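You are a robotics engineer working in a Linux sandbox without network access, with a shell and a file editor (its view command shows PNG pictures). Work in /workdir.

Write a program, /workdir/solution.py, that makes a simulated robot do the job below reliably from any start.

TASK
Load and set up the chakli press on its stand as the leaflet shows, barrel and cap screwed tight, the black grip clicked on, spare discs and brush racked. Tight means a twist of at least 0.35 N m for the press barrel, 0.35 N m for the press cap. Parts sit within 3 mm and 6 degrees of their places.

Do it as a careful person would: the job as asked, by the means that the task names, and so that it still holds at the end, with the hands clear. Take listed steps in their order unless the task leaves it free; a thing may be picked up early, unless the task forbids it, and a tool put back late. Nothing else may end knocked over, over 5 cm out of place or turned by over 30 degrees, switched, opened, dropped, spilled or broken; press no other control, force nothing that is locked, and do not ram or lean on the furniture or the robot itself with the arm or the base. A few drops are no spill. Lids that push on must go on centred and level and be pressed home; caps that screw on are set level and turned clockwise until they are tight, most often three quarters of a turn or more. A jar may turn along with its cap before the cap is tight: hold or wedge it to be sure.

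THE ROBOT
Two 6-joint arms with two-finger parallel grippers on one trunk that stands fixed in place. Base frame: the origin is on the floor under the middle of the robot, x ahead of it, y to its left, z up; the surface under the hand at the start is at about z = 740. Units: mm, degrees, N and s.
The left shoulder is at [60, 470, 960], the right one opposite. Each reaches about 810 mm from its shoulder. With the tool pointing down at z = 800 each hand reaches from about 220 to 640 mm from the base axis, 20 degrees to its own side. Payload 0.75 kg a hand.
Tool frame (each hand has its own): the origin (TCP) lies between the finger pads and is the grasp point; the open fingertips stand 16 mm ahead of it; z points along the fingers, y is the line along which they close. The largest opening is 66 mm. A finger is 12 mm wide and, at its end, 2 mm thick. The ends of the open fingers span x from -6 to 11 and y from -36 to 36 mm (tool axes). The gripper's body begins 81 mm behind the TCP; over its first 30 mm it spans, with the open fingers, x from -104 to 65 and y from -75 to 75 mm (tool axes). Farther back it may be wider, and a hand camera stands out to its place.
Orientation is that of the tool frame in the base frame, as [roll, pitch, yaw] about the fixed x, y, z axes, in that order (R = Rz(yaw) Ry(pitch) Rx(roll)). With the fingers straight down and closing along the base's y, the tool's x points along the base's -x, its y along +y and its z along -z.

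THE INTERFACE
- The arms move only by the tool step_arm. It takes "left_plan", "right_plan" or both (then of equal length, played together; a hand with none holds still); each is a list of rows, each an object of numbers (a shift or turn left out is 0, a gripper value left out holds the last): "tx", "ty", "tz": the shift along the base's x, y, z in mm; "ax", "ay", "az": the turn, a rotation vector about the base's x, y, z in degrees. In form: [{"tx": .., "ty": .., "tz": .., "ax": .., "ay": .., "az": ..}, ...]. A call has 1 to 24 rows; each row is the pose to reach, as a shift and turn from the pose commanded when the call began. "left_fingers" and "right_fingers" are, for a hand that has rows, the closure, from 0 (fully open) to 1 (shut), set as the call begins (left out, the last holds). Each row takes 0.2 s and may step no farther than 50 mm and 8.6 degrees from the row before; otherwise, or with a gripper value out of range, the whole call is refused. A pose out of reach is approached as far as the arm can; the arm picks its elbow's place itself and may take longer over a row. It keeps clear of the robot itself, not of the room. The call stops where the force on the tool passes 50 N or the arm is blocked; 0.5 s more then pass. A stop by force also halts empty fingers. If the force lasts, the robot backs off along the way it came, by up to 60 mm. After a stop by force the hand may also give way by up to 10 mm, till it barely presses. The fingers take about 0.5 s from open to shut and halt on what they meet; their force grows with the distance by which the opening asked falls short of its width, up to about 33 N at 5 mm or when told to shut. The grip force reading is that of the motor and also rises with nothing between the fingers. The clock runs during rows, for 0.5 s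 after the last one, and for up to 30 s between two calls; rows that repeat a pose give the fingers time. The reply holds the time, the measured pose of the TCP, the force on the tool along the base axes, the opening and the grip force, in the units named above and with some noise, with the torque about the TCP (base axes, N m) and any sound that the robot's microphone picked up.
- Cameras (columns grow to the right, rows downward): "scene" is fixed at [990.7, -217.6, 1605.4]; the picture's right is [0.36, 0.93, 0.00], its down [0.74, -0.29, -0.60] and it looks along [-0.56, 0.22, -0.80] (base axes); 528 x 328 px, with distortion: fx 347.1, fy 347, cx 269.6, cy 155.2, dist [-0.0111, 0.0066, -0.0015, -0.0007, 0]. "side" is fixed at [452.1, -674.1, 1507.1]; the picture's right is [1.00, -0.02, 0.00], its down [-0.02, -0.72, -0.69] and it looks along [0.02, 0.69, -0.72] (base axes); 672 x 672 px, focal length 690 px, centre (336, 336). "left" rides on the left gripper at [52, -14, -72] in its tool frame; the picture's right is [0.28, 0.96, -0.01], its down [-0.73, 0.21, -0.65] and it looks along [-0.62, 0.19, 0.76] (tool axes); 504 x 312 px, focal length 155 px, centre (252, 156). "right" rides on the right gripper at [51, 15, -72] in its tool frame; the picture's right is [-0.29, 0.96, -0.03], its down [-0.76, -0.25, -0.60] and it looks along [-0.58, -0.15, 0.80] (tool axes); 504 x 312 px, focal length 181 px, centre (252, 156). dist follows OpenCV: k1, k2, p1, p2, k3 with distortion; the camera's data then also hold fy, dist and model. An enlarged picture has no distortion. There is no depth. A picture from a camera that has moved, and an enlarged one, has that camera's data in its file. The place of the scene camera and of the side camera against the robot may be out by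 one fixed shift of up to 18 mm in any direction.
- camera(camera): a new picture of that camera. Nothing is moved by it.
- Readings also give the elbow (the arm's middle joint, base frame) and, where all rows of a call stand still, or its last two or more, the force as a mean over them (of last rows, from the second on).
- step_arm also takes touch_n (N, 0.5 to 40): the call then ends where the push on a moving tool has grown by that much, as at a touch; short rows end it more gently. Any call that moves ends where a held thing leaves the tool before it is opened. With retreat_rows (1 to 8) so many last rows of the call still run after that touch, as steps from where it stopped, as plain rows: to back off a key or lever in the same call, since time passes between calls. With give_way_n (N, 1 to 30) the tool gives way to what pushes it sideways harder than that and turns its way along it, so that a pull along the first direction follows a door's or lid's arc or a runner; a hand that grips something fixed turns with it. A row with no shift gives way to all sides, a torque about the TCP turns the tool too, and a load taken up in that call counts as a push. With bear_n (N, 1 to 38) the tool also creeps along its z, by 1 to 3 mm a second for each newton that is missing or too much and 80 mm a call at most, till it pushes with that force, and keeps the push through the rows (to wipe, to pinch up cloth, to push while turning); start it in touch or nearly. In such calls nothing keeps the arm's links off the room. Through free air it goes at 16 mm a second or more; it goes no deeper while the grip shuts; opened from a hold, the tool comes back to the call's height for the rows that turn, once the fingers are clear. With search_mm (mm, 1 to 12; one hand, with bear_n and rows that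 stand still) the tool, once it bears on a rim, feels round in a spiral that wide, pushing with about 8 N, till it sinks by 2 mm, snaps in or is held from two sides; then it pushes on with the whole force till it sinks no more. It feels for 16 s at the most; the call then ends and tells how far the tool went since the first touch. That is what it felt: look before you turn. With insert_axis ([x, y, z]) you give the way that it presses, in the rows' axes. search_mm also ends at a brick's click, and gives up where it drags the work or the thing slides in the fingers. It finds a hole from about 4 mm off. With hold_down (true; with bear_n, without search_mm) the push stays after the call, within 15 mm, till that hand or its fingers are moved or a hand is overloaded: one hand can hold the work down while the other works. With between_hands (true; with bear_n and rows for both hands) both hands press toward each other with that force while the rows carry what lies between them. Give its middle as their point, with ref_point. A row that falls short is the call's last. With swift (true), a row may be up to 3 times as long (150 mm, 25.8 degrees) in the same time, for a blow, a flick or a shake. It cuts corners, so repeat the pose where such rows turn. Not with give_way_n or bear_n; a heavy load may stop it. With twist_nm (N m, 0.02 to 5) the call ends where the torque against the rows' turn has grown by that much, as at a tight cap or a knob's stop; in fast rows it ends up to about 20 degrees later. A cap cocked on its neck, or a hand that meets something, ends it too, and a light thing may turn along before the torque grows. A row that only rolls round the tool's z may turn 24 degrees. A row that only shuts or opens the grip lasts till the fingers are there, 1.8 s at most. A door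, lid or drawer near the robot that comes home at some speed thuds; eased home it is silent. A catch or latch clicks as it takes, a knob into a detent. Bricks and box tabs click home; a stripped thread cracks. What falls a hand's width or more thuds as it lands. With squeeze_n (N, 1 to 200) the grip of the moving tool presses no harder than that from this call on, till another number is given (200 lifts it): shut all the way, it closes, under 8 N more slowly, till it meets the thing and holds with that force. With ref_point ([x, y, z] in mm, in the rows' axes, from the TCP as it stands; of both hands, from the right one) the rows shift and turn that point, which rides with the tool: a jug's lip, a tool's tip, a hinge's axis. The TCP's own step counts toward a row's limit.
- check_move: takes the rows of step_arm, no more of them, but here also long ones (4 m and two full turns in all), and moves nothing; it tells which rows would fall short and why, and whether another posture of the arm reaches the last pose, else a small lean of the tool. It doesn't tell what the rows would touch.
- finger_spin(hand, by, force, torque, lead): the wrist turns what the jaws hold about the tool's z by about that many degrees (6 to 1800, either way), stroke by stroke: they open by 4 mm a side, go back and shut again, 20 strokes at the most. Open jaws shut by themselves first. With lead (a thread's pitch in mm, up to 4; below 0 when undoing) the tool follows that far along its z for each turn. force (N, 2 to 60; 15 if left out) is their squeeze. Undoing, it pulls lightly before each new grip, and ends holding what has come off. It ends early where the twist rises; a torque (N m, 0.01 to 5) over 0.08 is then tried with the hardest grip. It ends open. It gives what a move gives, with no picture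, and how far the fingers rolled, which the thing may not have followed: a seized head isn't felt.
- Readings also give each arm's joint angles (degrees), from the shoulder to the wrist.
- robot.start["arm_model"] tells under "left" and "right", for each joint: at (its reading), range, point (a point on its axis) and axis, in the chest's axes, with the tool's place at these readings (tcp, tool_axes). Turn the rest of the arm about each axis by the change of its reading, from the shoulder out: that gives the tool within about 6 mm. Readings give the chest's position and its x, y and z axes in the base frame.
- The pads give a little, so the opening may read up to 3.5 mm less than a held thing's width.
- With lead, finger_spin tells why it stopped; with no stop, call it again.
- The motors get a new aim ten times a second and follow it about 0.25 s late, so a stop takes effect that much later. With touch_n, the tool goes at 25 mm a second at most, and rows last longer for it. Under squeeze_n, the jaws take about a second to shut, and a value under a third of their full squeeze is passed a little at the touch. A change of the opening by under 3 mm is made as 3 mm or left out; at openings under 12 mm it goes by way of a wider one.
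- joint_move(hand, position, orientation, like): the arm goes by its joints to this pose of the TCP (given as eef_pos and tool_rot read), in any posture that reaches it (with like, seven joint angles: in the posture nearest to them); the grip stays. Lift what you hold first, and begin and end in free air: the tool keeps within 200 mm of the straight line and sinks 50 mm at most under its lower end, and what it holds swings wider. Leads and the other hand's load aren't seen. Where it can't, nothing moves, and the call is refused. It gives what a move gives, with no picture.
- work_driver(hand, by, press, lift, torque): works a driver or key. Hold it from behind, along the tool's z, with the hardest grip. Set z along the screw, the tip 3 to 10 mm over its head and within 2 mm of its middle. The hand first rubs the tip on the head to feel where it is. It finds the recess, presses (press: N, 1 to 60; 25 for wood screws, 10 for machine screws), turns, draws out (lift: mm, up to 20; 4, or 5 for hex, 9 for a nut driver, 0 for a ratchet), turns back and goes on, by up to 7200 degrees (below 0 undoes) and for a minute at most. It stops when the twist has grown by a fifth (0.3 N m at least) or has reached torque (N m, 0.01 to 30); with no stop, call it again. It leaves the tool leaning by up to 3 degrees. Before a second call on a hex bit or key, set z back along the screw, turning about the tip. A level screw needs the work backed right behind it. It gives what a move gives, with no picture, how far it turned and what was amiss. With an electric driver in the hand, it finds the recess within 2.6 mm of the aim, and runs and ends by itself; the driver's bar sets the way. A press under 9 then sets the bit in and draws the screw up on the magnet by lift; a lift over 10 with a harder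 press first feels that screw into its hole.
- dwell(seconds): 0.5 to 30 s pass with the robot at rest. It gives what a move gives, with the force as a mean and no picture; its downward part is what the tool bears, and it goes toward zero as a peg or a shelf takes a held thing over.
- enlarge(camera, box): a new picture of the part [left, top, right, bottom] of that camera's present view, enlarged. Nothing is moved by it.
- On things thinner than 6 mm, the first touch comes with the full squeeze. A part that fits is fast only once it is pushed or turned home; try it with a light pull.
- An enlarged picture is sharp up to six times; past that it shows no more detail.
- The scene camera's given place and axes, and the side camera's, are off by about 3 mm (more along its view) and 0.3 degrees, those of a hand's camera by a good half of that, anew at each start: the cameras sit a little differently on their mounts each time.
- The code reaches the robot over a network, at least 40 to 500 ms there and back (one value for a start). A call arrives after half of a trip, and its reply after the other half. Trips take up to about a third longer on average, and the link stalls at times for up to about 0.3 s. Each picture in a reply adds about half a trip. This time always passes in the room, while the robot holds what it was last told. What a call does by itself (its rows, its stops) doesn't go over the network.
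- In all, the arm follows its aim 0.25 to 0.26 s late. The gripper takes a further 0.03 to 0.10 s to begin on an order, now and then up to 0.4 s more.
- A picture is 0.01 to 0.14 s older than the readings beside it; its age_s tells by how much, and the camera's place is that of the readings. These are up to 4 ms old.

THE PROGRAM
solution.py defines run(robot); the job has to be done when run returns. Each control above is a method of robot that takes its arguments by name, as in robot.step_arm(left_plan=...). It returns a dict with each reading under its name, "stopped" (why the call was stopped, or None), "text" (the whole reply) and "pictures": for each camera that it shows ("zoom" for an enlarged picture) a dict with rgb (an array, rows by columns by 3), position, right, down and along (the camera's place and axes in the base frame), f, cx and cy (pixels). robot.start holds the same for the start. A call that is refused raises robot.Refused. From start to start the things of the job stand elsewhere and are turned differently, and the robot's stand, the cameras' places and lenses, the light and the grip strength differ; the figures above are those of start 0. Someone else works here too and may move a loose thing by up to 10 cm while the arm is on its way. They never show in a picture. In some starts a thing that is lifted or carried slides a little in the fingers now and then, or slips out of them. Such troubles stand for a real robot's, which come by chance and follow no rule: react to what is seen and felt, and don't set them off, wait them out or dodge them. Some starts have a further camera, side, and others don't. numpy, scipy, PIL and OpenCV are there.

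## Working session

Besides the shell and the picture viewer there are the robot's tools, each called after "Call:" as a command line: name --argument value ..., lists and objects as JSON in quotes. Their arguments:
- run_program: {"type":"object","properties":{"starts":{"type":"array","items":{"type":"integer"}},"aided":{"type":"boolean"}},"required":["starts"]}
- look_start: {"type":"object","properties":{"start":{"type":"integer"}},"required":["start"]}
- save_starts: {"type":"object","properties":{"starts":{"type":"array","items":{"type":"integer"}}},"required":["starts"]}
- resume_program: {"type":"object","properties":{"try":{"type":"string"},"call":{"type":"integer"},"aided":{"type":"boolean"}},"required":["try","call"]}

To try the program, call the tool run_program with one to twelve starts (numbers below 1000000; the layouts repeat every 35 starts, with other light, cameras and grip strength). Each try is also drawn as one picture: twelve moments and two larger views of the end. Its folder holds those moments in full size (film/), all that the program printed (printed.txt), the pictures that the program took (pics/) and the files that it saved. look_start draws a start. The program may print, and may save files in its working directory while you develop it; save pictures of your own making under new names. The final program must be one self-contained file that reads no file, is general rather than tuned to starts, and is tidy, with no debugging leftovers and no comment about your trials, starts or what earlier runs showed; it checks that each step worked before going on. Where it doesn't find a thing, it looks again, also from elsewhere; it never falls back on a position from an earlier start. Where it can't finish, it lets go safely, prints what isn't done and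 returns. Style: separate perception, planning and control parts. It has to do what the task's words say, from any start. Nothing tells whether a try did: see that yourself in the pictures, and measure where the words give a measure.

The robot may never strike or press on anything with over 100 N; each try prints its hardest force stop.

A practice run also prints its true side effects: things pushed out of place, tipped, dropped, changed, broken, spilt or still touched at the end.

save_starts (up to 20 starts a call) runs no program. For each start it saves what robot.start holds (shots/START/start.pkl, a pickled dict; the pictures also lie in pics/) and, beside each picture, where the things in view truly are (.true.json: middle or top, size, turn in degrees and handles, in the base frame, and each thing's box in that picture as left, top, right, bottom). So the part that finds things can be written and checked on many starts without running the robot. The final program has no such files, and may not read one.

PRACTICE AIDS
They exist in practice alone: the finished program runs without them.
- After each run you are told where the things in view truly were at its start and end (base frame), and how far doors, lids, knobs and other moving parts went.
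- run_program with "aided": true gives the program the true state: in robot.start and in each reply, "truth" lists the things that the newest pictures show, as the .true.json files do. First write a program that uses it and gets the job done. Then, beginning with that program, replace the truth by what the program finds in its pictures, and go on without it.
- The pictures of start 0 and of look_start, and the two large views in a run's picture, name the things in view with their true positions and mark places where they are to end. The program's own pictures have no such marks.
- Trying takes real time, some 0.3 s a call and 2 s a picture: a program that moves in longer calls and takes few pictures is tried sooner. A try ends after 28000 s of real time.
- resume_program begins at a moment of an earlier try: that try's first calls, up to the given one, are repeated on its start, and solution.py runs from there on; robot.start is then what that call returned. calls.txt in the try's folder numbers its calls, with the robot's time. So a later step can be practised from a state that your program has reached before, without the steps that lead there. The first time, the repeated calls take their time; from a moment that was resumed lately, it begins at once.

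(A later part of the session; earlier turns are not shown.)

```bash
cd /workdir && cat tr.py tc.py lg ovs; ls runs | tail -30
```

```text
"""tr.py RUN a b thingA thingB : true centre of A minus B, with tilt, per call that changes it"""
import sys; from dev import *
i=-1;a,b=map(int,sys.argv[2:4]);last=None
for n,k,r in readlog(sys.argv[1],False):
    if n=='note': continue
    i+=1
    if i>b: break
    if i<a or not r.get('truth'): continue
    A,B=([t for t in r['truth'] if w in t['name']] for w in sys.argv[4:6])
    if A and B:
        s=f"{np.array(A[0]['centre'])-B[0]['centre']} yaw {A[0]['yaw']} tilt {A[0]['tilt']} | B {B[0]['centre']} tilt {B[0]['tilt']}"
        if s!=last: print(i,n[:4],s)
        last=s
"""tc.py RUN a b [thing] : compact call dump"""
import sys; from dev import *
i=-1;a,b=map(int,sys.argv[2:4])
for n,k,r in readlog(sys.argv[1],False):
    if n=='note': continue
    i+=1
    if a<=i<=b and n not in('enlarge','camera') and 'clock' in r:
        h=k.get('hand') or ('left' if 'left_plan' in k else 'right'); P=k.get(h+'_plan',[{}])
        T=[t for t in r.get('truth') or [] if sys.argv[4:] and sys.argv[4] in t['name']]
        t=min(T,key=lambda t:length(np.array(r[h+'_eef_pos'])-t['centre'])) if T else None
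        print(i,n[:4],h[0],len(P),np.array(list(P[-1].values())[:3]).round(0),{x:(round(y,2) if isinstance(y,float) else y) for x,y in k.items() if 'plan' not in x and x not in('hand','position','orientation','like')},'->',r[h+'_eef_pos'],'F',r[h+'_ft_force'],'gap',r[h+'_finger_gap'],r[h+'_grasp_force'],(r['stopped'] or '')[8:18],(t['centre'],t['yaw'],t['tilt']) if t else '')
    if i>b: break
#!/bin/bash
# lg RUN [from-call [to-call]] : compact log
awk -v a=${2:-0} -v b=${3:-99999} '{n=substr($1,2)+0; if($1~/^\[/)keep=(n>=a&&n<=b); if(keep)print}' /workdir/runs/$1/log.txt | sed -E 's/^\[([0-9]+) [0-9]+s cpu[0-9]+\]/\1/; s/\[ +/[/g; s/ +\]/]/g; s/([0-9]\.[0-9])[0-9]([] ])/\1\2/2g' | tr -s ' '
#!/usr/bin/env python
# ovs RUN n n n ... [RUN n n] : sheet of overlays (or raw pics) for call numbers
import sys,glob,cv2,numpy as np
ims=[]
for a in sys.argv[1:]:
    if 'start' in a: run=a; continue
    f=glob.glob(f'/workdir/runs/{run}/film/{a[1:]}_*') if a[0]=='f' else (a[0]!='r' and glob.glob(f'/workdir/runs/{run}/ov/{int(a):04d}_*')) or glob.glob(f'/workdir/runs/{run}/pics/{int(a.lstrip("r")):03d}_*.png')
    im=cv2.imread(f[0]); k=min(504/im.shape[1],312/im.shape[0]); im=cv2.resize(im,None,fx=k,fy=k,interpolation=cv2.INTER_AREA); o=np.zeros((312,504,3),np.uint8); o[:im.shape[0],:im.shape[1]]=im; ims.append(o)
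c=min(3,len(ims)) if len(ims)!=4 else 2; ims+=[ims[0]*0]*(-len(ims)%c)
cv2.imwrite('/workdir/v/a.jpg',np.vstack([np.hstack(ims[i:i+c]) for i in range(0,len(ims),c)]))
036_start22
036_start23
036_start28
036_start33
036_start5
036_start8
037_start0
037_start10
037_start12
037_start15
037_start17
037_start2
037_start22
037_start23
037_start28
037_start33
037_start5
037_start8
038_start0
038_start10
038_start13
038_start15
038_start17
038_start2
038_start21
038_start22
038_start23
038_start28
038_start5
038_start8
```

```bash
cd /workdir && python tr.py 038_start15 600 710 wing barrel | cut -c1-140 | head -70; ./ovs 038_start15 613 621 629 641 662 693
```

```text
600 step [-32. 280. -50.] yaw 114.0 tilt 0 | B [411.0, -81.0, 806.0] tilt 0
609 step [-33. 281. -50.] yaw 114.0 tilt 0 | B [411.0, -81.0, 806.0] tilt 0
610 step [-32. 280. -29.] yaw 114.0 tilt 0 | B [411.0, -81.0, 806.0] tilt 0
611 step [ -1.  79. 104.] yaw 32.0 tilt 13 | B [411.0, -81.0, 806.0] tilt 0
612 step [ 0.  0. 61.] yaw -4.0 tilt 0 | B [411.0, -81.0, 806.0] tilt 0
616 step [ 2.  0. 49.] yaw -3.0 tilt 0 | B [411.0, -81.0, 806.0] tilt 0
617 step [ 2.  0. 53.] yaw -3.0 tilt 1 | B [411.0, -81.0, 806.0] tilt 0
618 step [ 2. -1. 50.] yaw -3.0 tilt 1 | B [411.0, -81.0, 806.0] tilt 0
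619 step [ 3. -3. 49.] yaw -3.0 tilt 0 | B [411.0, -81.0, 806.0] tilt 0
620 step [ 1. -1. 54.] yaw -3.0 tilt 1 | B [411.0, -81.0, 806.0] tilt 0
622 step [ 3.  0. 49.] yaw -3.0 tilt 1 | B [411.0, -81.0, 806.0] tilt 0
623 step [ 3. -1. 49.] yaw -3.0 tilt 0 | B [411.0, -81.0, 806.0] tilt 0
624 step [ 2. -1. 52.] yaw -3.0 tilt 1 | B [411.0, -81.0, 806.0] tilt 0
626 step [ 2.  0. 49.] yaw -3.0 tilt 1 | B [411.0, -81.0, 806.0] tilt 0
627 step [ 3. -2. 48.] yaw -3.0 tilt 1 | B [411.0, -81.0, 806.0] tilt 0
628 step [ 4. -3. 58.] yaw -3.0 tilt 1 | B [411.0, -81.0, 806.0] tilt 0
630 step [ 4. -2. 49.] yaw -2.0 tilt 1 | B [411.0, -81.0, 806.0] tilt 0
631 step [ 5. -3. 49.] yaw -2.0 tilt 1 | B [411.0, -81.0, 806.0] tilt 0
632 step [ 3. -1. 54.] yaw -2.0 tilt 0 | B [411.0, -81.0, 806.0] tilt 0
634 step [ 3. -1. 49.] yaw -1.0 tilt 1 | B [411.0, -81.0, 806.0] tilt 0
635 step [ 3. -3. 49.] yaw -1.0 tilt 1 | B [411.0, -81.0, 806.0] tilt 0
636 step [ 2. -2. 53.] yaw -1.0 tilt 0 | B [411.0, -81.0, 806.0] tilt 0
638 step [ 4. -1. 49.] yaw -1.0 tilt 1 | B [411.0, -81.0, 806.0] tilt 0
639 step [ 5. -2. 49.] yaw -1.0 tilt 0 | B [411.0, -81.0, 806.0] tilt 0
640 step [ 4.  0. 53.] yaw -1.0 tilt 1 | B [411.0, -81.0, 806.0] tilt 0
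642 step [ 4.  1. 73.] yaw -1.0 tilt 1 | B [411.0, -81.0, 806.0] tilt 0
643 step [ 3. -1. 61.] yaw -1.0 tilt 1 | B [411.0, -81.0, 806.0] tilt 0
647 step [ 6. -1. 49.] yaw 0.0 tilt 1 | B [411.0, -81.0, 806.0] tilt 0
648 step [ 6. -2. 49.] yaw 0.0 tilt 0 | B [411.0, -81.0, 806.0] tilt 0
649 step [ 6. -2. 55.] yaw -1.0 tilt 1 | B [411.0, -81.0, 806.0] tilt 0
650 enla [ 5. -2. 55.] yaw -1.0 tilt 1 | B [411.0, -81.0, 806.0] tilt 0
651 step [ 5. -1. 50.] yaw 0.0 tilt 1 | B [411.0, -81.0, 806.0] tilt 0
652 step [ 6. -2. 49.] yaw 0.0 tilt 0 | B [411.0, -81.0, 806.0] tilt 0
653 step [ 5. -1. 52.] yaw 0.0 tilt 1 | B [411.0, -81.0, 806.0] tilt 0
655 step [ 4.  0. 50.] yaw 1.0 tilt 1 | B [411.0, -81.0, 806.0] tilt 0
656 step [ 5. -2. 49.] yaw 1.0 tilt 1 | B [411.0, -81.0, 806.0] tilt 0
657 step [ 5. -1. 55.] yaw 1.0 tilt 1 | B [411.0, -81.0, 806.0] tilt 0
659 step [ 5. -2. 49.] yaw 1.0 tilt 1 | B [411.0, -81.0, 806.0] tilt 0
660 step [ 6. -3. 49.] yaw 0.0 tilt 0 | B [411.0, -81.0, 806.0] tilt 0
661 step [ 5. -2. 54.] yaw 0.0 tilt 1 | B [411.0, -81.0, 806.0] tilt 0
663 step [ 5. -1. 49.] yaw 0.0 tilt 1 | B [411.0, -81.0, 806.0] tilt 0
664 step [ 5. -2. 53.] yaw 0.0 tilt 1 | B [411.0, -81.0, 806.0] tilt 0
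665 step [ 5. -3. 49.] yaw 0.0 tilt 1 | B [411.0, -81.0, 806.0] tilt 0
666 step [ 5. -4. 49.] yaw 0.0 tilt 0 | B [411.0, -81.0, 806.0] tilt 0
667 step [ 5. -3. 54.] yaw 0.0 tilt 0 | B [411.0, -81.0, 806.0] tilt 0
669 step [ 6. -1. 49.] yaw 0.0 tilt 1 | B [411.0, -81.0, 806.0] tilt 0
670 step [ 7. -2. 50.] yaw 0.0 tilt 2 | B [411.0, -81.0, 806.0] tilt 0
671 step [ 6. -1. 54.] yaw 0.0 tilt 1 | B [411.0, -81.0, 806.0] tilt 0
673 step [ 5.  1. 73.] yaw 0.0 tilt 1 | B [411.0, -81.0, 806.0] tilt 0
674 step [ 4. -2. 61.] yaw 0.0 tilt 1 | B [411.0, -81.0, 806.0] tilt 0
676 step [  5.  -1. 126.] yaw 0.0 tilt 1 | B [411.0, -81.0, 806.0] tilt 0
677 step [-48.  52.  85.] yaw 0.0 tilt 1 | B [411.0, -81.0, 806.0] tilt 0
680 step [-49.  52. 126.] yaw 0.0 tilt 1 | B [411.0, -81.0, 806.0] tilt 0
681 step [ 2. -2. 61.] yaw 0.0 tilt 1 | B [411.0, -81.0, 806.0] tilt 0
682 step [ 4. -1. 51.] yaw 2.0 tilt 2 | B [411.0, -81.0, 806.0] tilt 0
683 step [ 6. -3. 50.] yaw 2.0 tilt 2 | B [411.0, -81.0, 806.0] tilt 0
684 step [ 3.  0. 52.] yaw 2.0 tilt 0 | B [411.0, -81.0, 806.0] tilt 0
686 step [ 5. -2. 49.] yaw 2.0 tilt 1 | B [411.0, -81.0, 806.0] tilt 0
687 step [ 6. -5. 50.] yaw 2.0 tilt 2 | B [411.0, -81.0, 806.0] tilt 0
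688 step [ 6. -2. 55.] yaw 2.0 tilt 1 | B [411.0, -81.0, 806.0] tilt 0
690 step [ 5. -2. 51.] yaw 2.0 tilt 2 | B [411.0, -81.0, 806.0] tilt 0
691 step [ 6. -4. 50.] yaw 2.0 tilt 2 | B [411.0, -81.0, 806.0] tilt 0
692 step [ 5. -4. 56.] yaw 2.0 tilt 1 | B [411.0, -81.0, 806.0] tilt 0
694 step [ 8. -6. 53.] yaw 2.0 tilt 6 | B [411.0, -81.0, 806.0] tilt 0
695 step [ 8. -6. 52.] yaw 2.0 tilt 6 | B [411.0, -81.0, 806.0] tilt 0
696 step [ 7. -5. 58.] yaw 2.0 tilt 5 | B [411.0, -81.0, 806.0] tilt 0
698 step [ 7. -5. 52.] yaw 1.0 tilt 5 | B [411.0, -81.0, 806.0] tilt 0
699 step [ 8. -7. 51.] yaw 1.0 tilt 5 | B [411.0, -81.0, 806.0] tilt 0
700 step [ 8. -6. 57.] yaw 1.0 tilt 4 | B [411.0, -81.0, 806.0] tilt 0
702 step [11. -6. 53.] yaw 0.0 tilt 5 | B [411.0, -81.0, 806.0] tilt 0
```

View /workdir/v/a.jpg

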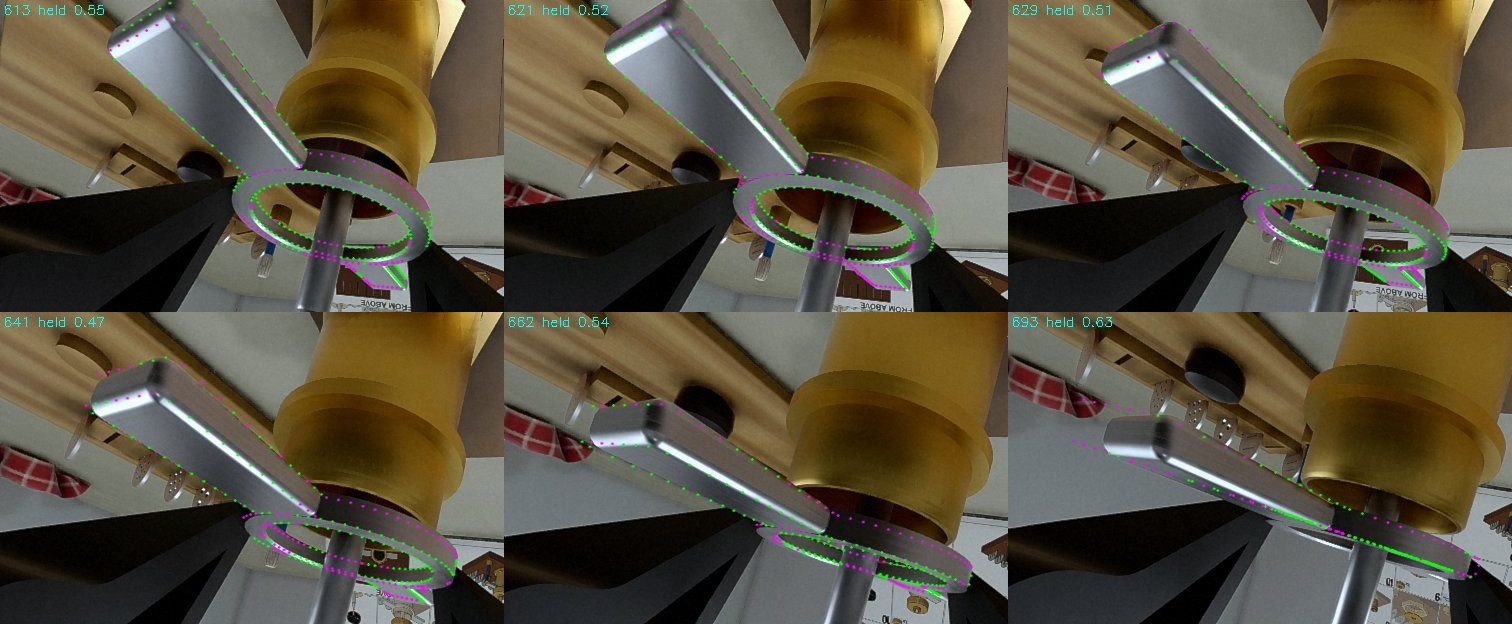

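```bash
cd /workdir && cat pk.py dev.py; ./ovs 038_start15 614 615 646 679
```

```text
"""pk.py part prefix... : per take: hold, lean at the rim, pecks, true offset at first peck"""
import sys,re; from dev import *
part=sys.argv[1]; base={'barrel':'press ring','ring':None,'wing':'press barrel','cap':'press barrel','plunger':'press barrel'}[part]
for d in sorted(sum((glob.glob(f'runs/{p}*') for p in sys.argv[2:]),[])):
    try: L=open(d+'/log.txt').read().split('\n')
    except: continue
    E=[];cur=None
    for l in L:
        m=re.search(r'STEP (\D+) (\S+) (\w+) \[(.*?)\]',l)
        if m: cur=dict(cost=m[2],arm=m[3],z=m[4].split()[2],n=0,first=None) if part in m[1] else None; E+=[cur]*bool(cur)
        m=re.search(r'\[(\d+) .*rim \d+ 3 \[(.*?)\]',l) or re.search(r'\[(\d+) .*rim \d+ \[(.*?)\]',l)
        if m and cur: cur['n']+=1; cur['first']=cur['first'] or int(m[1])
    E=[e for e in E if e['first']]; i=-1
    for n,k,r in readlog(d,False) if E else ():
        if n=='note': continue
        i+=1
        for e in E:
            if i==e['first']-1 and n=='step_arm':
                P=rpose(r,e['arm']); T=r['truth']; A=[t for t in T if part in t['name']]; B=[t for t in T if base and base in t['name']]
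                print(d[5:],e['cost'],e['arm'][0],'z',e['z'],'lean',round(np.degrees(np.arcsin(P[2,0]))),'pecks',e['n'],(np.array(A[0]['centre'])-B[0]['centre'])[:2] if A and B else '',A and A[0]['tilt'])
        if i>E[-1]['first']: break
import os
os.environ['OPENBLAS_NUM_THREADS']='1'
import glob,pickle,json,time,itertools
for _f in sorted(glob.glob('/workdir/src/[a-y]_*.py')): exec(compile(open(_f).read(),_f,'exec'))
np.set_printoptions(precision=2,suppress=True,linewidth=170)
from scipy.spatial.transform import Rotation as Rot
def rpose(r,h):
    P=shift(r[h+'_eef_pos']); P[:3,:3]=Rot.from_euler('xyz',r[h+'_tool_rot'],degrees=True).as_matrix(); return P
def draw(view,contours,sc=1,text=''):
    im=cv2.resize(view.rgb,None,fx=sc,fy=sc,interpolation=cv2.INTER_CUBIC)
    for c in contours:
        for u,s in zip(c.pixels,c.support()):
            cv2.circle(im,tuple((((u+.5)*sc-.5)*16).astype(int)),12,(0,255,0) if s>.4 else (255,0,255),-1,cv2.LINE_AA,4)
    cv2.putText(im,text,(3,14),0,.45,(0,255,255),1)
    return im
def sheet(ims,cols,name='v/a.jpg',size=None):
    if size: ims=[cv2.resize(i,None,fx=min(size[0]/i.shape[1],size[1]/i.shape[0]),fy=min(size[0]/i.shape[1],size[1]/i.shape[0]),interpolation=cv2.INTER_AREA) for i in ims]
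    h=max(i.shape[0] for i in ims);w=max(i.shape[1] for i in ims)
    M=np.zeros((h*((len(ims)+cols-1)//cols),w*cols,3),np.uint8)
    for k,i in enumerate(ims): M[h*(k//cols):h*(k//cols)+i.shape[0],w*(k%cols):w*(k%cols)+i.shape[1]]=i
    cv2.imwrite('/workdir/'+name,M[...,::-1],[1,90])
def S(s): return np.diag([s,s,s,1.])
def note(*a): pass
def say(*a): print(*[round(float(x),2) if isinstance(x,(float,np.floating)) else x for x in a])
def show(*a): pass
def readlog(run,pics=True):
    if not os.path.isdir(run): run=glob.glob(f'/workdir/runs/{run}')[0]
    f=open(run+'/log.pkl','rb')
    while True:
        try: n,k,r=pickle.load(f)
        except Exception: return
        if n!='note' and pics:
            for p in (r.get('pictures') or {}).values(): p['rgb']=cv2.imdecode(np.frombuffer(p['rgb'],np.uint8),1)
        yield n,k,r
def plot(series,title='',size=(480,330),lines=False,xl=None,yl=None):
    im=np.full((size[1],size[0],3),255,np.uint8); A=np.vstack([np.c_[x,y] for x,y in series]); lo,hi=A.min(0),A.max(0)
    if xl: lo[0],hi[0]=xl
    if yl: lo[1],hi[1]=yl
    f=lambda p:(np.array([30,size[1]-18])+(np.array(p)-lo)/(hi-lo+1e-9)*[size[0]-40,-size[1]+30]).astype(int)
    for a in (0,1):
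        r=(hi[a]-lo[a])/5+1e-9; st=10**np.floor(np.log10(r)); st*=5 if r/st>5 else 2 if r/st>2 else 1
        for t in np.arange(np.ceil(lo[a]/st),hi[a]/st)*st:
            p,q=lo.copy(),hi.copy(); p[a]=q[a]=t; cv2.line(im,f(p),f(q),(220,220,220) if abs(t)>1e-9 else (120,120,120)); cv2.putText(im,f'{t:.3g}',f(p)+([-8,13] if a==0 else [-29,3]),0,.33,(0,0,0))
    for (x,y),c in zip(series,itertools.cycle([(220,0,0),(0,0,220),(0,160,0),(200,120,0),(160,0,160),(0,160,160)])):
        P=f(np.c_[x,y])
        for p in P: cv2.circle(im,p,1,c,-1)
        if lines: cv2.polylines(im,[P.astype(np.int32)],False,c)
    cv2.putText(im,title,(40,14),0,.45,(0,0,0)); return im
class Stub: pass
def views009(run):
    V=[];tag=None
    for n,k,r in readlog(run):
        if n=='start': rb=Stub(); rb.start=r; A={h:Arm(rb,h) for h in('left','right')}
        if n=='note' and k!='lag': tag=k
        if n!='note' and 'left_eef_pos' in r: last=r
        if n=='enlarge':
            a=A[k['camera']]; a.read(last); v=View(r['pictures']['zoom']); v.arm=a; v.joints=a.measured; v.gap=a.gap; v.tag=tag; V.append(v)
    return A,V,rb.start
def seat(v):
    a=v.arm; v.pose=a.chain.pose(v.joints+a.offsets)@a.mount; v.blockers=[(fingers_shape(round(v.gap)),inverse(a.mount),1.0)]; return v
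def cal009(s):
    A,V,st=views009(f'009_start{s}'); stand,scale,c=pickle.load(open(f'/workdir/runs/009_start{s}/cal.pkl','rb'))
    for h,a in A.items(): a.offsets,a.mount=c[h]
    return A,[seat(v) for v in V],stand,scale
S009=[1,2,8,10,13,15,17,19,21,22,25,32]

def replay(run):
    """arms (calibrated as logged), views with .n (call number) and .arm, notes"""
    V=[];N={};i=-1
    for n,k,r in readlog(run):
        if n=='note': N.setdefault(k,[]).append((i,*r)); continue
        i+=1
        if n=='start': rb=Stub(); rb.start=r; A={h:Arm(rb,h) for h in('left','right')}; N['start']=r
        if 'left_eef_pos' in r: last=r
        if n=='enlarge' and k['camera'] in A:
            a=A[k['camera']]; a.read(last); v=View(r['pictures']['zoom']); v.arm=a; v.joints=a.measured; v.gap=a.gap; v.n=i; v.truth=r.get('truth'); V.append(v)
    for h,a in A.items(): a.offsets,a.mount=N['cal'][0][3][h]
    return A,[seat(v) for v in V],N
```

View /workdir/v/a.jpg

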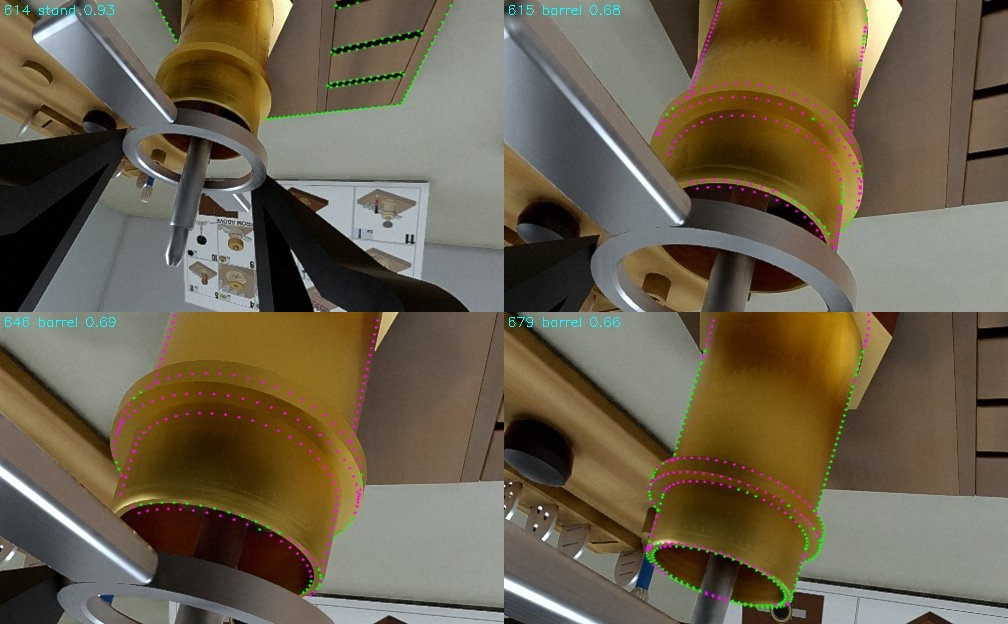

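```bash
cd /workdir && cat src/g_planning.py
```

```text
# ============================================================================ planning

TRUNK = rectangle(0, 195, -700, 700, 880)   # the top of the robot's trunk, with the room that the arms leave round it
ROLLS = (-133, 163)                         # the wrist's roll as a stroke of screwing ends and begins
COST = operator.attrgetter("cost")


def box_points(x0, x1, y0, y1, z0, z1, step=16):
    axes = [np.linspace(a, b, int((b - a) / step) + 2) for a, b in ((x0, x1), (y0, y1), (z0, z1))]
    points = np.stack(np.meshgrid(*axes), axis=-1).reshape(-1, 3)
    return points[((points == [x0, y0, z0]) | (points == [x1, y1, z1])).any(axis=1)]


@functools.lru_cache(maxsize=80)
def hand_points(gap, side):
    """Points all over a hand with its fingers and camera, in the tool's frame."""
    fingers = [(x, sign * (gap / 2 + y), TIP - back) for sign in (1, -1)
               for back in (0, 5, 10, 16, 23, 31, 40, 50, 60, 70, 85)
               for x in np.linspace(max(-0.6 - 0.36 * back, -26), 30 if back > 50 else 9 + 0.21 * back, 2 + back // 20)
               for y in (0.09 * back, min(1 + 0.44 * back, 29))]
    return np.vstack([fingers, box_points(-39, 39, -79, 79, -108, -77), box_points(-108, -46, -26, 26, -150, -85),
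                      box_points(34, 69, -11 * side - 20, -11 * side + 20, -95, -56),
                      box_points(-50, 50, -50, 50, -245, -108, 25)])


class Relief:
    """The height of all that stands on the table, on a grid, spread sideways by each of some margins."""

    CELL, CORNER, SIZE = 2.0, np.array([60.0, -800.0]), (440, 800)
    MARGINS = (2, 6, 16)

    def __init__(self, scene, *without, more=()):
        self.heights = np.full(self.SIZE, scene.table, np.float32)
        solids = [TRUNK, *scene.boards, *scene.holders, *more]
        solids += [solid for part in scene.known(*without) for solid in part.solids()]
        for corners in sorted(solids, key=lambda corners: corners[:, 2].max()):
            outline = cv2.convexHull(np.stack(self.cells(corners)[::-1], axis=1))
            cv2.fillConvexPoly(self.heights, outline, float(corners[:, 2].max()))
        self.spread = [cv2.dilate(self.heights, self.disk(margin)) for margin in self.MARGINS]
        if scene.boards:
            self.spread[1:] = np.maximum(self.spread[1:], self.leaflet(scene))

    def cells(self, points):
        cells = ((points[..., :2] - self.CORNER) / self.CELL + 0.5).astype(np.int32)
        return cells[..., 0].clip(0, self.SIZE[0] - 1), cells[..., 1].clip(0, self.SIZE[1] - 1)

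    def disk(self, radius):
        return cv2.getStructuringElement(cv2.MORPH_ELLIPSE, (2 * round(radius / self.CELL) + 1,) * 2)

    def leaflet(self, scene):
        """A slope that covers the leaflet, which leans back behind the boards."""
        x, y = np.indices(self.SIZE, np.float32) * self.CELL + self.CORNER[:, None, None]
        foot = np.mean([board[:, 0].max() for board in scene.boards]) + 20
        between = np.abs(y - np.vstack(scene.boards)[:, 1].mean()) < 280
        return scene.table + np.clip(x - foot, 0, 260) * between

    def overlap(self, points, margin):
        """How far each set of points has to rise to be clear of the relief with that margin (an index)."""
        return (self.spread[margin][self.cells(points)] - points[..., 2]).max(axis=-1)

    def crowding(self, points):
        """A cost for each set of points that comes near the relief; endless where it cuts in."""
        tight, near, wide = (self.overlap(points, margin) for margin in range(3))
        return np.where(tight > 0.5, np.inf, np.clip(near + 2, 0, 5) * 0.5 + np.clip(wide + 4, 0, 15) * 0.06)

    def level_spots(self, spots, footprint):
        """Those spots round which the surface is bare and level, over a footprint and a little farther."""
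        cells = self.cells(spots[:, None] + footprint)
        high, low = (spread(self.heights, self.disk(10))[cells] for spread in (cv2.dilate, cv2.erode))
        return spots[(high.max(axis=1) - low.min(axis=1) < 0.5) & (np.abs(high[:, 0] - spots[:, 2]) < 2.9)]


def opening(hold, scale):
    return min(WIDEST, hold.width * scale + (-16 if hold.inside else 12 if hold.flat else 20))


@dataclass
class Move:
    """One pick and place. `grasp` is the tool's pose in the part's frame; a `stopover` is a place on the way."""
    cost: float
    part: Part = None
    arm: object = None
    hold: Hold = None
    grasp: np.ndarray = None
    stopover: np.ndarray = None


class Planner:
    """Chooses arms, holds, stopovers and ways through the air."""

    def __init__(self, scene, arms):
        self.scene, self.arms = scene, arms

    @staticmethod
    def tool_costs(arm, tools, gap, relief):
        """What it costs an arm to bring its tool down to each of these poses."""
        chain = arm.chain
        above = chain.within_reach(shift(Z * 30) @ tools, 5)
        costs = (chain.strain(chain.solve(tools)) + chain.strain(chain.solve(above))) / 2
        costs += (np.degrees(np.arccos(np.clip(-tools[..., 2, 2], -1, 1))) / 45) ** 2
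        costs += np.where(np.abs(tools[..., 2, 1]) > 0.52, np.inf, 0)
        able = np.isfinite(costs)
        if relief is not None and able.any():
            costs[able] += relief.crowding(carry_all(tools[able], hand_points(round(gap), arm.side)))
        return costs

    def hold_costs(self, part, pose, relief):
        """The costs of having a part at a pose, by arm, hold and symmetry of the part."""
        def costs(arm, hold):
            lever = length((pose[:3, :3] @ (hold.spot * part.scale - part.middle))[:2])
            tools = pose @ part.symmetries @ hold.tool(part.scale)
            return self.tool_costs(arm, tools, opening(hold, part.scale), relief) + hold.cost / 2 + (lever / 25) ** 4

        return np.array([[costs(arm, hold) for hold in part.kind.holds] for arm in self.arms])

    @staticmethod
    def blindness(part, pose):
        """A cost, by hold and symmetry, for a hand that leans so far onto its camera that it judges the seat badly."""
        rises = np.array([(pose @ part.symmetries @ hold.tool(part.scale))[:, 2, 0] for hold in part.kind.holds])
        return (np.minimum(rises, 0) / 0.7) ** 8

    def best_move(self, part, picks, places, stopover=None):
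        costs = picks + places.min(axis=-1, keepdims=True)
        arm, hold, symmetry = np.unravel_index(costs.argmin(), costs.shape)
        hold = part.kind.holds[hold]
        return Move(costs.min(), part, self.arms[arm], hold, part.symmetries[symmetry] @ hold.tool(part.scale), stopover)

    def move(self, part, goal):
        """The next move that brings a part to a pose: straight there, to a stopover, or that of a part in its way."""
        relief = Relief(self.scene, part)
        picks, places = (self.hold_costs(part, pose, relief) for pose in (part.pose, goal))
        if not np.isfinite(picks.min()):
            picks = self.hold_costs(part, shift(Z * 3) @ part.pose, relief)     # it may have been seen too low
        if not np.isfinite(picks.min()):
            return self.unblocking(part)
        places += self.blindness(part, goal)

        def by_way_of(stopover, obstacles):
            move = self.best_move(part, picks, self.hold_costs(part, shift(Z * 3) @ stopover, obstacles), stopover)
            if np.isfinite(move.cost):
                may_roll = part.kind is not DISC and stopover[2, 2] < 0.7
                move.cost += self.best_move(part, self.hold_costs(part, stopover, obstacles), places).cost + 3 + 2 * may_roll
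            return move

        best = self.best_move(part, picks, places)
        if best.cost > 6:
            for hope in sorted((by_way_of(stopover, None) for stopover in self.stopovers(part, relief)), key=COST):
                if hope.cost < best.cost - 1:
                    best = min(best, by_way_of(hope.stopover, relief), key=COST)
        return best

    def unblocking(self, part):
        """The move that takes away a loose part which keeps the hands from another."""
        loose = [other for other in self.scene.neighbours(part, self.scene.stand) if not other.mounted]
        loose.sort(key=lambda other: length(other.centre - part.centre))
        for count, other in enumerate(loose, 1):
            if np.isfinite(self.hold_costs(part, part.pose, Relief(self.scene, part, *loose[:count])).min()):
                return self.clearing(other, [polygon(130, self.scene.table + 2, centre=part.centre), *other.solids()])
        return Move(np.inf, part)

    def clearing(self, part, taken):
        """The move that takes a part to a free place, where some more solids count as taken."""
        picks = self.hold_costs(part, part.pose, Relief(self.scene, part))
        later = Relief(self.scene, part, more=taken)
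        return min([Move(np.inf, part)] + [self.best_move(part, picks, self.hold_costs(part, stopover, later), stopover)
                                           for stopover in self.stopovers(part, later)], key=COST)

    def shifting(self, part, way):
        """The move that takes a part so as to shift it without turning it."""
        relief = Relief(self.scene, part)
        costs = sum(self.hold_costs(part, pose, relief) for pose in (part.pose, shift(way) @ part.pose))
        return self.best_move(part, costs, np.zeros(1))

    def stroke(self, part, holds):
        """The move that takes a part on its thread so as to turn it far, and by how many degrees it can."""
        options = [(Move(np.inf, part), 0)]
        for arm in self.arms:
            for hold in holds:
                grasps = part.symmetries[::-1] @ hold.tool(part.scale)
                postures = arm.chain.solve(part.pose @ grasps)
                able = np.isfinite(arm.chain.strain(postures)) & (ROLLS[0] < postures[:, 5]) & (postures[:, 5] < ROLLS[1])
                angles = [10 * (np.roll(able, -i).argmin() - 1) for i in range(len(able))]
                cost = length(part.centre - arm.chain.shoulder) + 5 * angle_between(hold.toward, -Z) - max(angles)
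                if max(angles) > 30:
                    options.append((Move(cost, part, arm, hold, grasps[np.argmax(angles)]), max(angles)))
        return min(options, key=lambda option: option[0].cost)

    def best_alike(self, arm, goal, relief=None):
        """Of the turns that leave a held part the same, the one that suits the hand best at a goal."""
        tools = goal @ arm.load.symmetries @ arm.grasp
        gap, relief = opening(arm.hold, arm.load.scale), relief or Relief(self.scene, arm.load)
        costs = np.min([self.tool_costs(arm, shift(Z * up) @ tools, gap, relief) + up for up in (0, 4)], axis=0)
        costs += np.abs(arm.chain.solve(tools) - arm.q).max(axis=-1) / 300
        return arm.load.symmetries[costs.argmin()] if np.isfinite(costs.min()) else None

    def free_places(self, part, rests, relief):
        """For each pose of rest, places on the table and the boards that have room for a part, the handiest first."""
        scene = self.scene
        spots = scene.ground(grid(250, 580, -420, 420, 12)).reshape(-1, 3)
        spots = spots[spots[:, 2] < scene.table + BOARD_HEIGHT + 1]
        spots = spots[np.argsort(np.abs(spots[:, 1]) + 0.5 * spots[:, 0])]
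        for rest in rests:
            outline = carry(rest, part.shape.corners) * [1, 1, 0]
            outline = outline[ConvexHull(outline[:, :2]).vertices]
            footprint = np.vstack([outline, outline / 2, (outline + np.roll(outline, 1, axis=0)) / 2])
            inland = carry(inverse(scene.edge), spots[:, None] + outline)[..., 0].min(axis=1) > 35
            chosen = []
            for spot in relief.level_spots(spots[inland], footprint):
                if len(chosen) < 12 and all(length(spot - other) > 55 for other in chosen):
                    chosen.append(spot)
                    yield shift(spot) @ rest

    def stopovers(self, part, relief):
        """Free places where a part can be stood, or laid again if it lies: for a spare disc, the empty slots."""
        scene = self.scene
        if part.kind is DISC:
            seats = [scene.stand.pose @ disc_seat(slot, scene.scale) for slot in SLOTS]
            return [seat for seat in seats
                    if all(length(other.centre - carry(seat, part.middle)) > 10 for other in scene.known())]
        upright = (part.pose @ part.symmetries)[:, 2, 2].max() > 0.7
        tilts = {tilt for tilt, _ in part.kind.rests if not (tilt and upright)}
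        return list(self.free_places(part, [rest for tilt in tilts for rest in part.ways_to_lie(tilt, step=45)], relief))

    def resting_place(self, arm):
        """A free place for a held part, in the pose of rest that the hand can give it with the least tilting."""
        part = arm.load
        relief = Relief(self.scene, part)
        now = angle_between(part.pose[:3, 2], Z)
        for tilt in [*sorted({tilt for tilt, _ in part.kind.rests}, key=lambda tilt: abs(tilt - now)), now]:
            places = self.free_places(part, [turn(Z * yaw) @ part.resting(tilt) for yaw in range(0, 360, 30)], relief)
            for place in sorted(places, key=lambda place: length(place[:3, 3] - arm.pose[:3, 3])):
                if self.best_alike(arm, place, relief) is not None:
                    return place
        return None

    def brace(self, rod, crown):
        """For the click: an arm and its pose to pinch the rod from the side, the other and its pose on the crown."""
        relief = Relief(self.scene, *(self.scene.part(kind) for kind in (PLUNGER, CAP, GRIP)))
        pitches, ways = np.meshgrid([10, 15, 20, 26], np.arange(0, 360, 6))
        pinches = np.array([shift(rod + Z * (3 - 0.2 * (pitch - 10))) @ turn(Z * way) @ turn(X * 180)
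                            @ turn(Y * (90 - pitch)) @ shift([0.55, 0, 7 - TIP])
                            for pitch, way in zip(pitches.flat, ways.flat)])
        presses = np.array([shift(crown) @ turn(Z * way) @ turn(X * lean) @ DOWN @ shift([-4.25, 0, -TIP])
                            for way in ways[:, 0] for lean in range(-30, 31, 6)])
        options = []
        for holder, presser in (self.arms, self.arms[::-1]):
            holding = sum(self.tool_costs(holder, pinches @ shift(-Z * back), WIDEST, relief) for back in (0, 60))
            pinch = pinches[(holding := holding + pitches.ravel() / 4).argmin()]
            pressing = self.tool_costs(presser, presses, 0, relief) + 8 * np.abs(presses[:, 2, 1])
            pressing += (2 * presses[:, :2, 0] + 6 * presses[:, :2, 2]) @ pinch[:2, 2]
            options.append((holding.min() + pressing.min(), holder, pinch, presser, presses[pressing.argmin()]))
        return min(options, key=lambda option: option[0])

    def shown(self, arm, tool, part, shape):
        """How many samples of a part's edges a hand's camera sees from a pose of the tool."""
        lens = arm.seat(copy.copy(arm.lens), tool)
        back = inverse(lens.pose)
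        others = [(other.shape, back @ other.pose, 0.3) for other in self.scene.neighbours(part, arm.load)]
        return len(Contour(lens, shape, back @ part.pose, others))

    def vantages(self, arm, part, afresh):
        """The cost of seeing a part closely from two sides, and the poses for it: `afresh`, far from the present one."""
        ways = np.arange(0, 360, 20)
        distances, leans = np.array([(175, 14), (215, 14), (270, 14), (190, 26), (190, 2), (230, -6)]).T
        poses = np.array([[shift(part.centre) @ turn(Z * way) @ turn(-Y * lean) @ DOWN
                           @ shift(-arm.mount[:3, 3] - SIGHT * far) for far, lean in zip(distances, leans)] for way in ways])
        relief, sparse = Relief(self.scene), part.shape.thinned(100)
        costs = sum(self.tool_costs(arm, shift(-Z * lower) @ poses, arm.gap, relief) for lower in (0, 20))
        costs += distances / 25 + np.abs(leans - 14) / 5
        costs += np.abs(arm.chain.solve(poses) - arm.q).max(axis=-1) / (-40 if afresh else 150)
        able = np.isfinite(costs)
        costs[able] += [max(0, 22 - self.shown(arm, tool, part, sparse)) for tool in poses[able]]
        poses, costs = poses[np.arange(len(ways)), costs.argmin(axis=1)], costs.min(axis=1).clip(0, 100)
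        pairs = np.add.outer(costs * 1.01, costs) + np.maximum(120 - np.abs(wrap(np.subtract.outer(ways, ways))), 0) / 8
        return pairs.min(), [poses[i] for i in np.unravel_index(pairs.argmin(), pairs.shape) if costs[i] < 100]

    def lookout(self, arm, parts):
        """A pose near its own from which a hand sees enough of some parts, past what it holds."""
        def cost(tool):
            lack = sum(max(0.0, 1 - self.shown(arm, tool, part, part.shape) / (100 if part.kind is STAND else 50))
                       for part in parts)
            away = length((tool - here)[:3, 3])
            return lack + away / 400 + (arm.chain.strain(arm.chain.solve(tool)) / 40 if away else 0)

        here = arm.pose
        others = np.array([shift(aside) @ here for aside in np.r_[polygon(40, 15, 8), polygon(75, 25, 8)]])
        others[:, 2, 3] += np.maximum(self.lifts(arm, others), 0)
        return min([here, *others], key=cost)

    def stand_cost(self, pose):
        """How badly the stand stands for the work: one hand must come straight over the press, the other near it."""
        def distances(point):
            return [length((carry(pose, point * self.scene.scale) - arm.chain.shoulder)[:2]) for arm in self.arms]
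        near, far = sorted(distances(POCKET))
        cost = (max(near - 525, 0) / 12) ** 2 + (max(far - 570, 0) / 35) ** 2
        for part, slot in zip(self.scene.parts, SLOTS):
            cost += (max(distances(slot)[int(part.centre[1] * self.arms[0].side < 0)] - 570, 0) / 80) ** 2
            cost += (max(TRUNK[:, 0].max() + 95 - carry(pose, slot * self.scene.scale)[0], 0) / 6) ** 2
        return cost

    def stand_shift(self):
        """The best shift of the stand along the table, and the loose parts that have to make way for it."""
        scene = self.scene
        loose = [part for part in scene.known(scene.stand) if not part.mounted]
        x, y = STAND_HALF * scene.scale
        rim = carry(scene.stand.pose, box_points(-x, x, -y, y, 0, 0, 10))
        relief = Relief(scene, *scene.known())
        room = cv2.distanceTransform((relief.heights < scene.table + 1).astype(np.uint8), cv2.DIST_L2, 5) * relief.CELL
        options = [(self.stand_cost(scene.stand.pose) - 2, np.zeros(3), [])]
        for move in grid(-260, 20, -140, 140, 10).reshape(-1, 3):
            way = rim + np.linspace(0, 1, 12)[:, None, None] * move
            gaps = room[relief.cells(way)].min(axis=1)
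            if gaps.min() < min(gaps[0] - 1, 10) or carry(inverse(scene.edge), way[-1])[:, 0].min() < 12:
                continue
            swept = Hull(way[0] + Z * 200, way[-1] + Z * 200, way[0] - Z * 50, way[-1] - Z * 50)
            blockers = [part for part in loose if swept.distance(np.vstack(part.solids())).min() < 5]
            cost = self.stand_cost(shift(move) @ scene.stand.pose) + length(move) / 70 + 4 * len(blockers)
            options.append((cost + 12 / (gaps[-1] + 1), move, blockers))
        _, move, blockers = min(options, key=lambda option: option[0])
        later = Relief(scene, *scene.known(), more=self.room_for_press(move))
        return move, blockers + [part for part in loose
                                 if self.hold_costs(part, part.pose, later).min() > 9 > self.hold_costs(part, part.pose, relief).min()]

    def room_for_press(self, move):
        """What the stand sweeps in a shift, and what stands on it there in the end."""
        stand, (x, y, _) = self.scene.stand, POCKET
        solids = [rectangle(-72, 72, 22, 70, 32), polygon(31, 160, 12, centre=POCKET),
                  rectangle(x - 62, x + 62, y - 9, y + 9, 78)]
        top = stand.solids()[0]
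        return [np.r_[top, top + move], *(carry(stand.pose, solid * stand.scale) + move for solid in solids)]

    def lifts(self, arm, tools):
        """How far a hand and its load have to rise from each of these poses to pass well clear of everything."""
        points = hand_points(round(arm.gap), arm.side)
        if arm.load:
            points = np.r_[points, carry(inverse(arm.grasp), arm.load.shape.thinned(150).creases[:, :3])]
        return Relief(self.scene, arm.load).overlap(carry_all(tools, points), 2) + (24 if arm.load else 14)

    def route(self, arm, goal):
        """Postures that lead an arm up as far as needed, and those that lead it across by the joints and down to a pose."""
        chain = arm.chain
        ends = np.array([arm.q, chain.solve(goal)])
        postures = np.linspace(*ends, int(np.abs(np.diff(ends, axis=0) / [1.5, 2, 2, 4, 3, 6]).max()) + 2)
        poses = chain.pose(postures)
        lifts = self.lifts(arm, poses)
        if not arm.load:
            from_ends = np.linalg.norm(poses[:, None, :2, 3] - poses[[0, -1], :2, 3], axis=-1).min(axis=1)
            lifts = np.maximum(lifts, self.scene.table + np.minimum(60 + 2 * from_ends, 135) - poses[:, 2, 3])
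        apart = np.abs(np.subtract.outer(*[np.arange(len(lifts))] * 2))
        poses[:, 2, 3] += np.maximum((lifts - 6 * np.maximum(apart - 2, 0)).max(axis=1), 0)
        lifted = chain.solve(chain.within_reach(poses, 22))
        lifted = np.clip(postures + wrap(lifted - postures), chain.low + 3, chain.high - 3)
        return straight(chain, arm.pose, poses[0]), np.vstack([lifted, straight(chain, poses[-1], goal)])


def disc_seat(slot, scale):
    return shift((slot + Z * 9) * scale) @ turn(Y * 90) @ shift(-Z * 1.2 * scale)


DOWN = turn(Y * 180)
SIGHT = turn(-Y * 13)[:3, 2]    # in the tool's frame, the middle of the hand camera's free view


def viewpoint(arm, point, distance, yaw=0.0, lean=0.0):
    """A pose of the tool from which its camera sees a point; it leans outward as far as the arm's reach asks."""
    outward = turn(Z * heading(point - arm.chain.shoulder))
    poses = np.array([shift(point) @ outward @ turn(-Y * (lean + more)) @ turn(Z * yaw) @ DOWN
                      @ shift(-arm.mount[:3, 3] - SIGHT * distance) for more in range(-15, 70, 3)])
    costs = arm.chain.strain(arm.chain.solve(poses)) + np.abs(np.arange(-15, 70, 3)) / 6
    return poses[costs.argmin()] if np.isfinite(costs.min()) else None


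def parking(arm):
    outward = turn(Z * 20 * arm.side)
    return shift(arm.chain.shoulder + carry(outward, [300, 0, 40])) @ outward @ DOWN


def backed_off(arm, tool, distance):
    """A pose of the tool drawn back from another, between straight up and straight back."""
    return arm.chain.within_reach(shift(unit(0.5 * Z - tool[:3, 2]) * distance) @ tool, 24)
```

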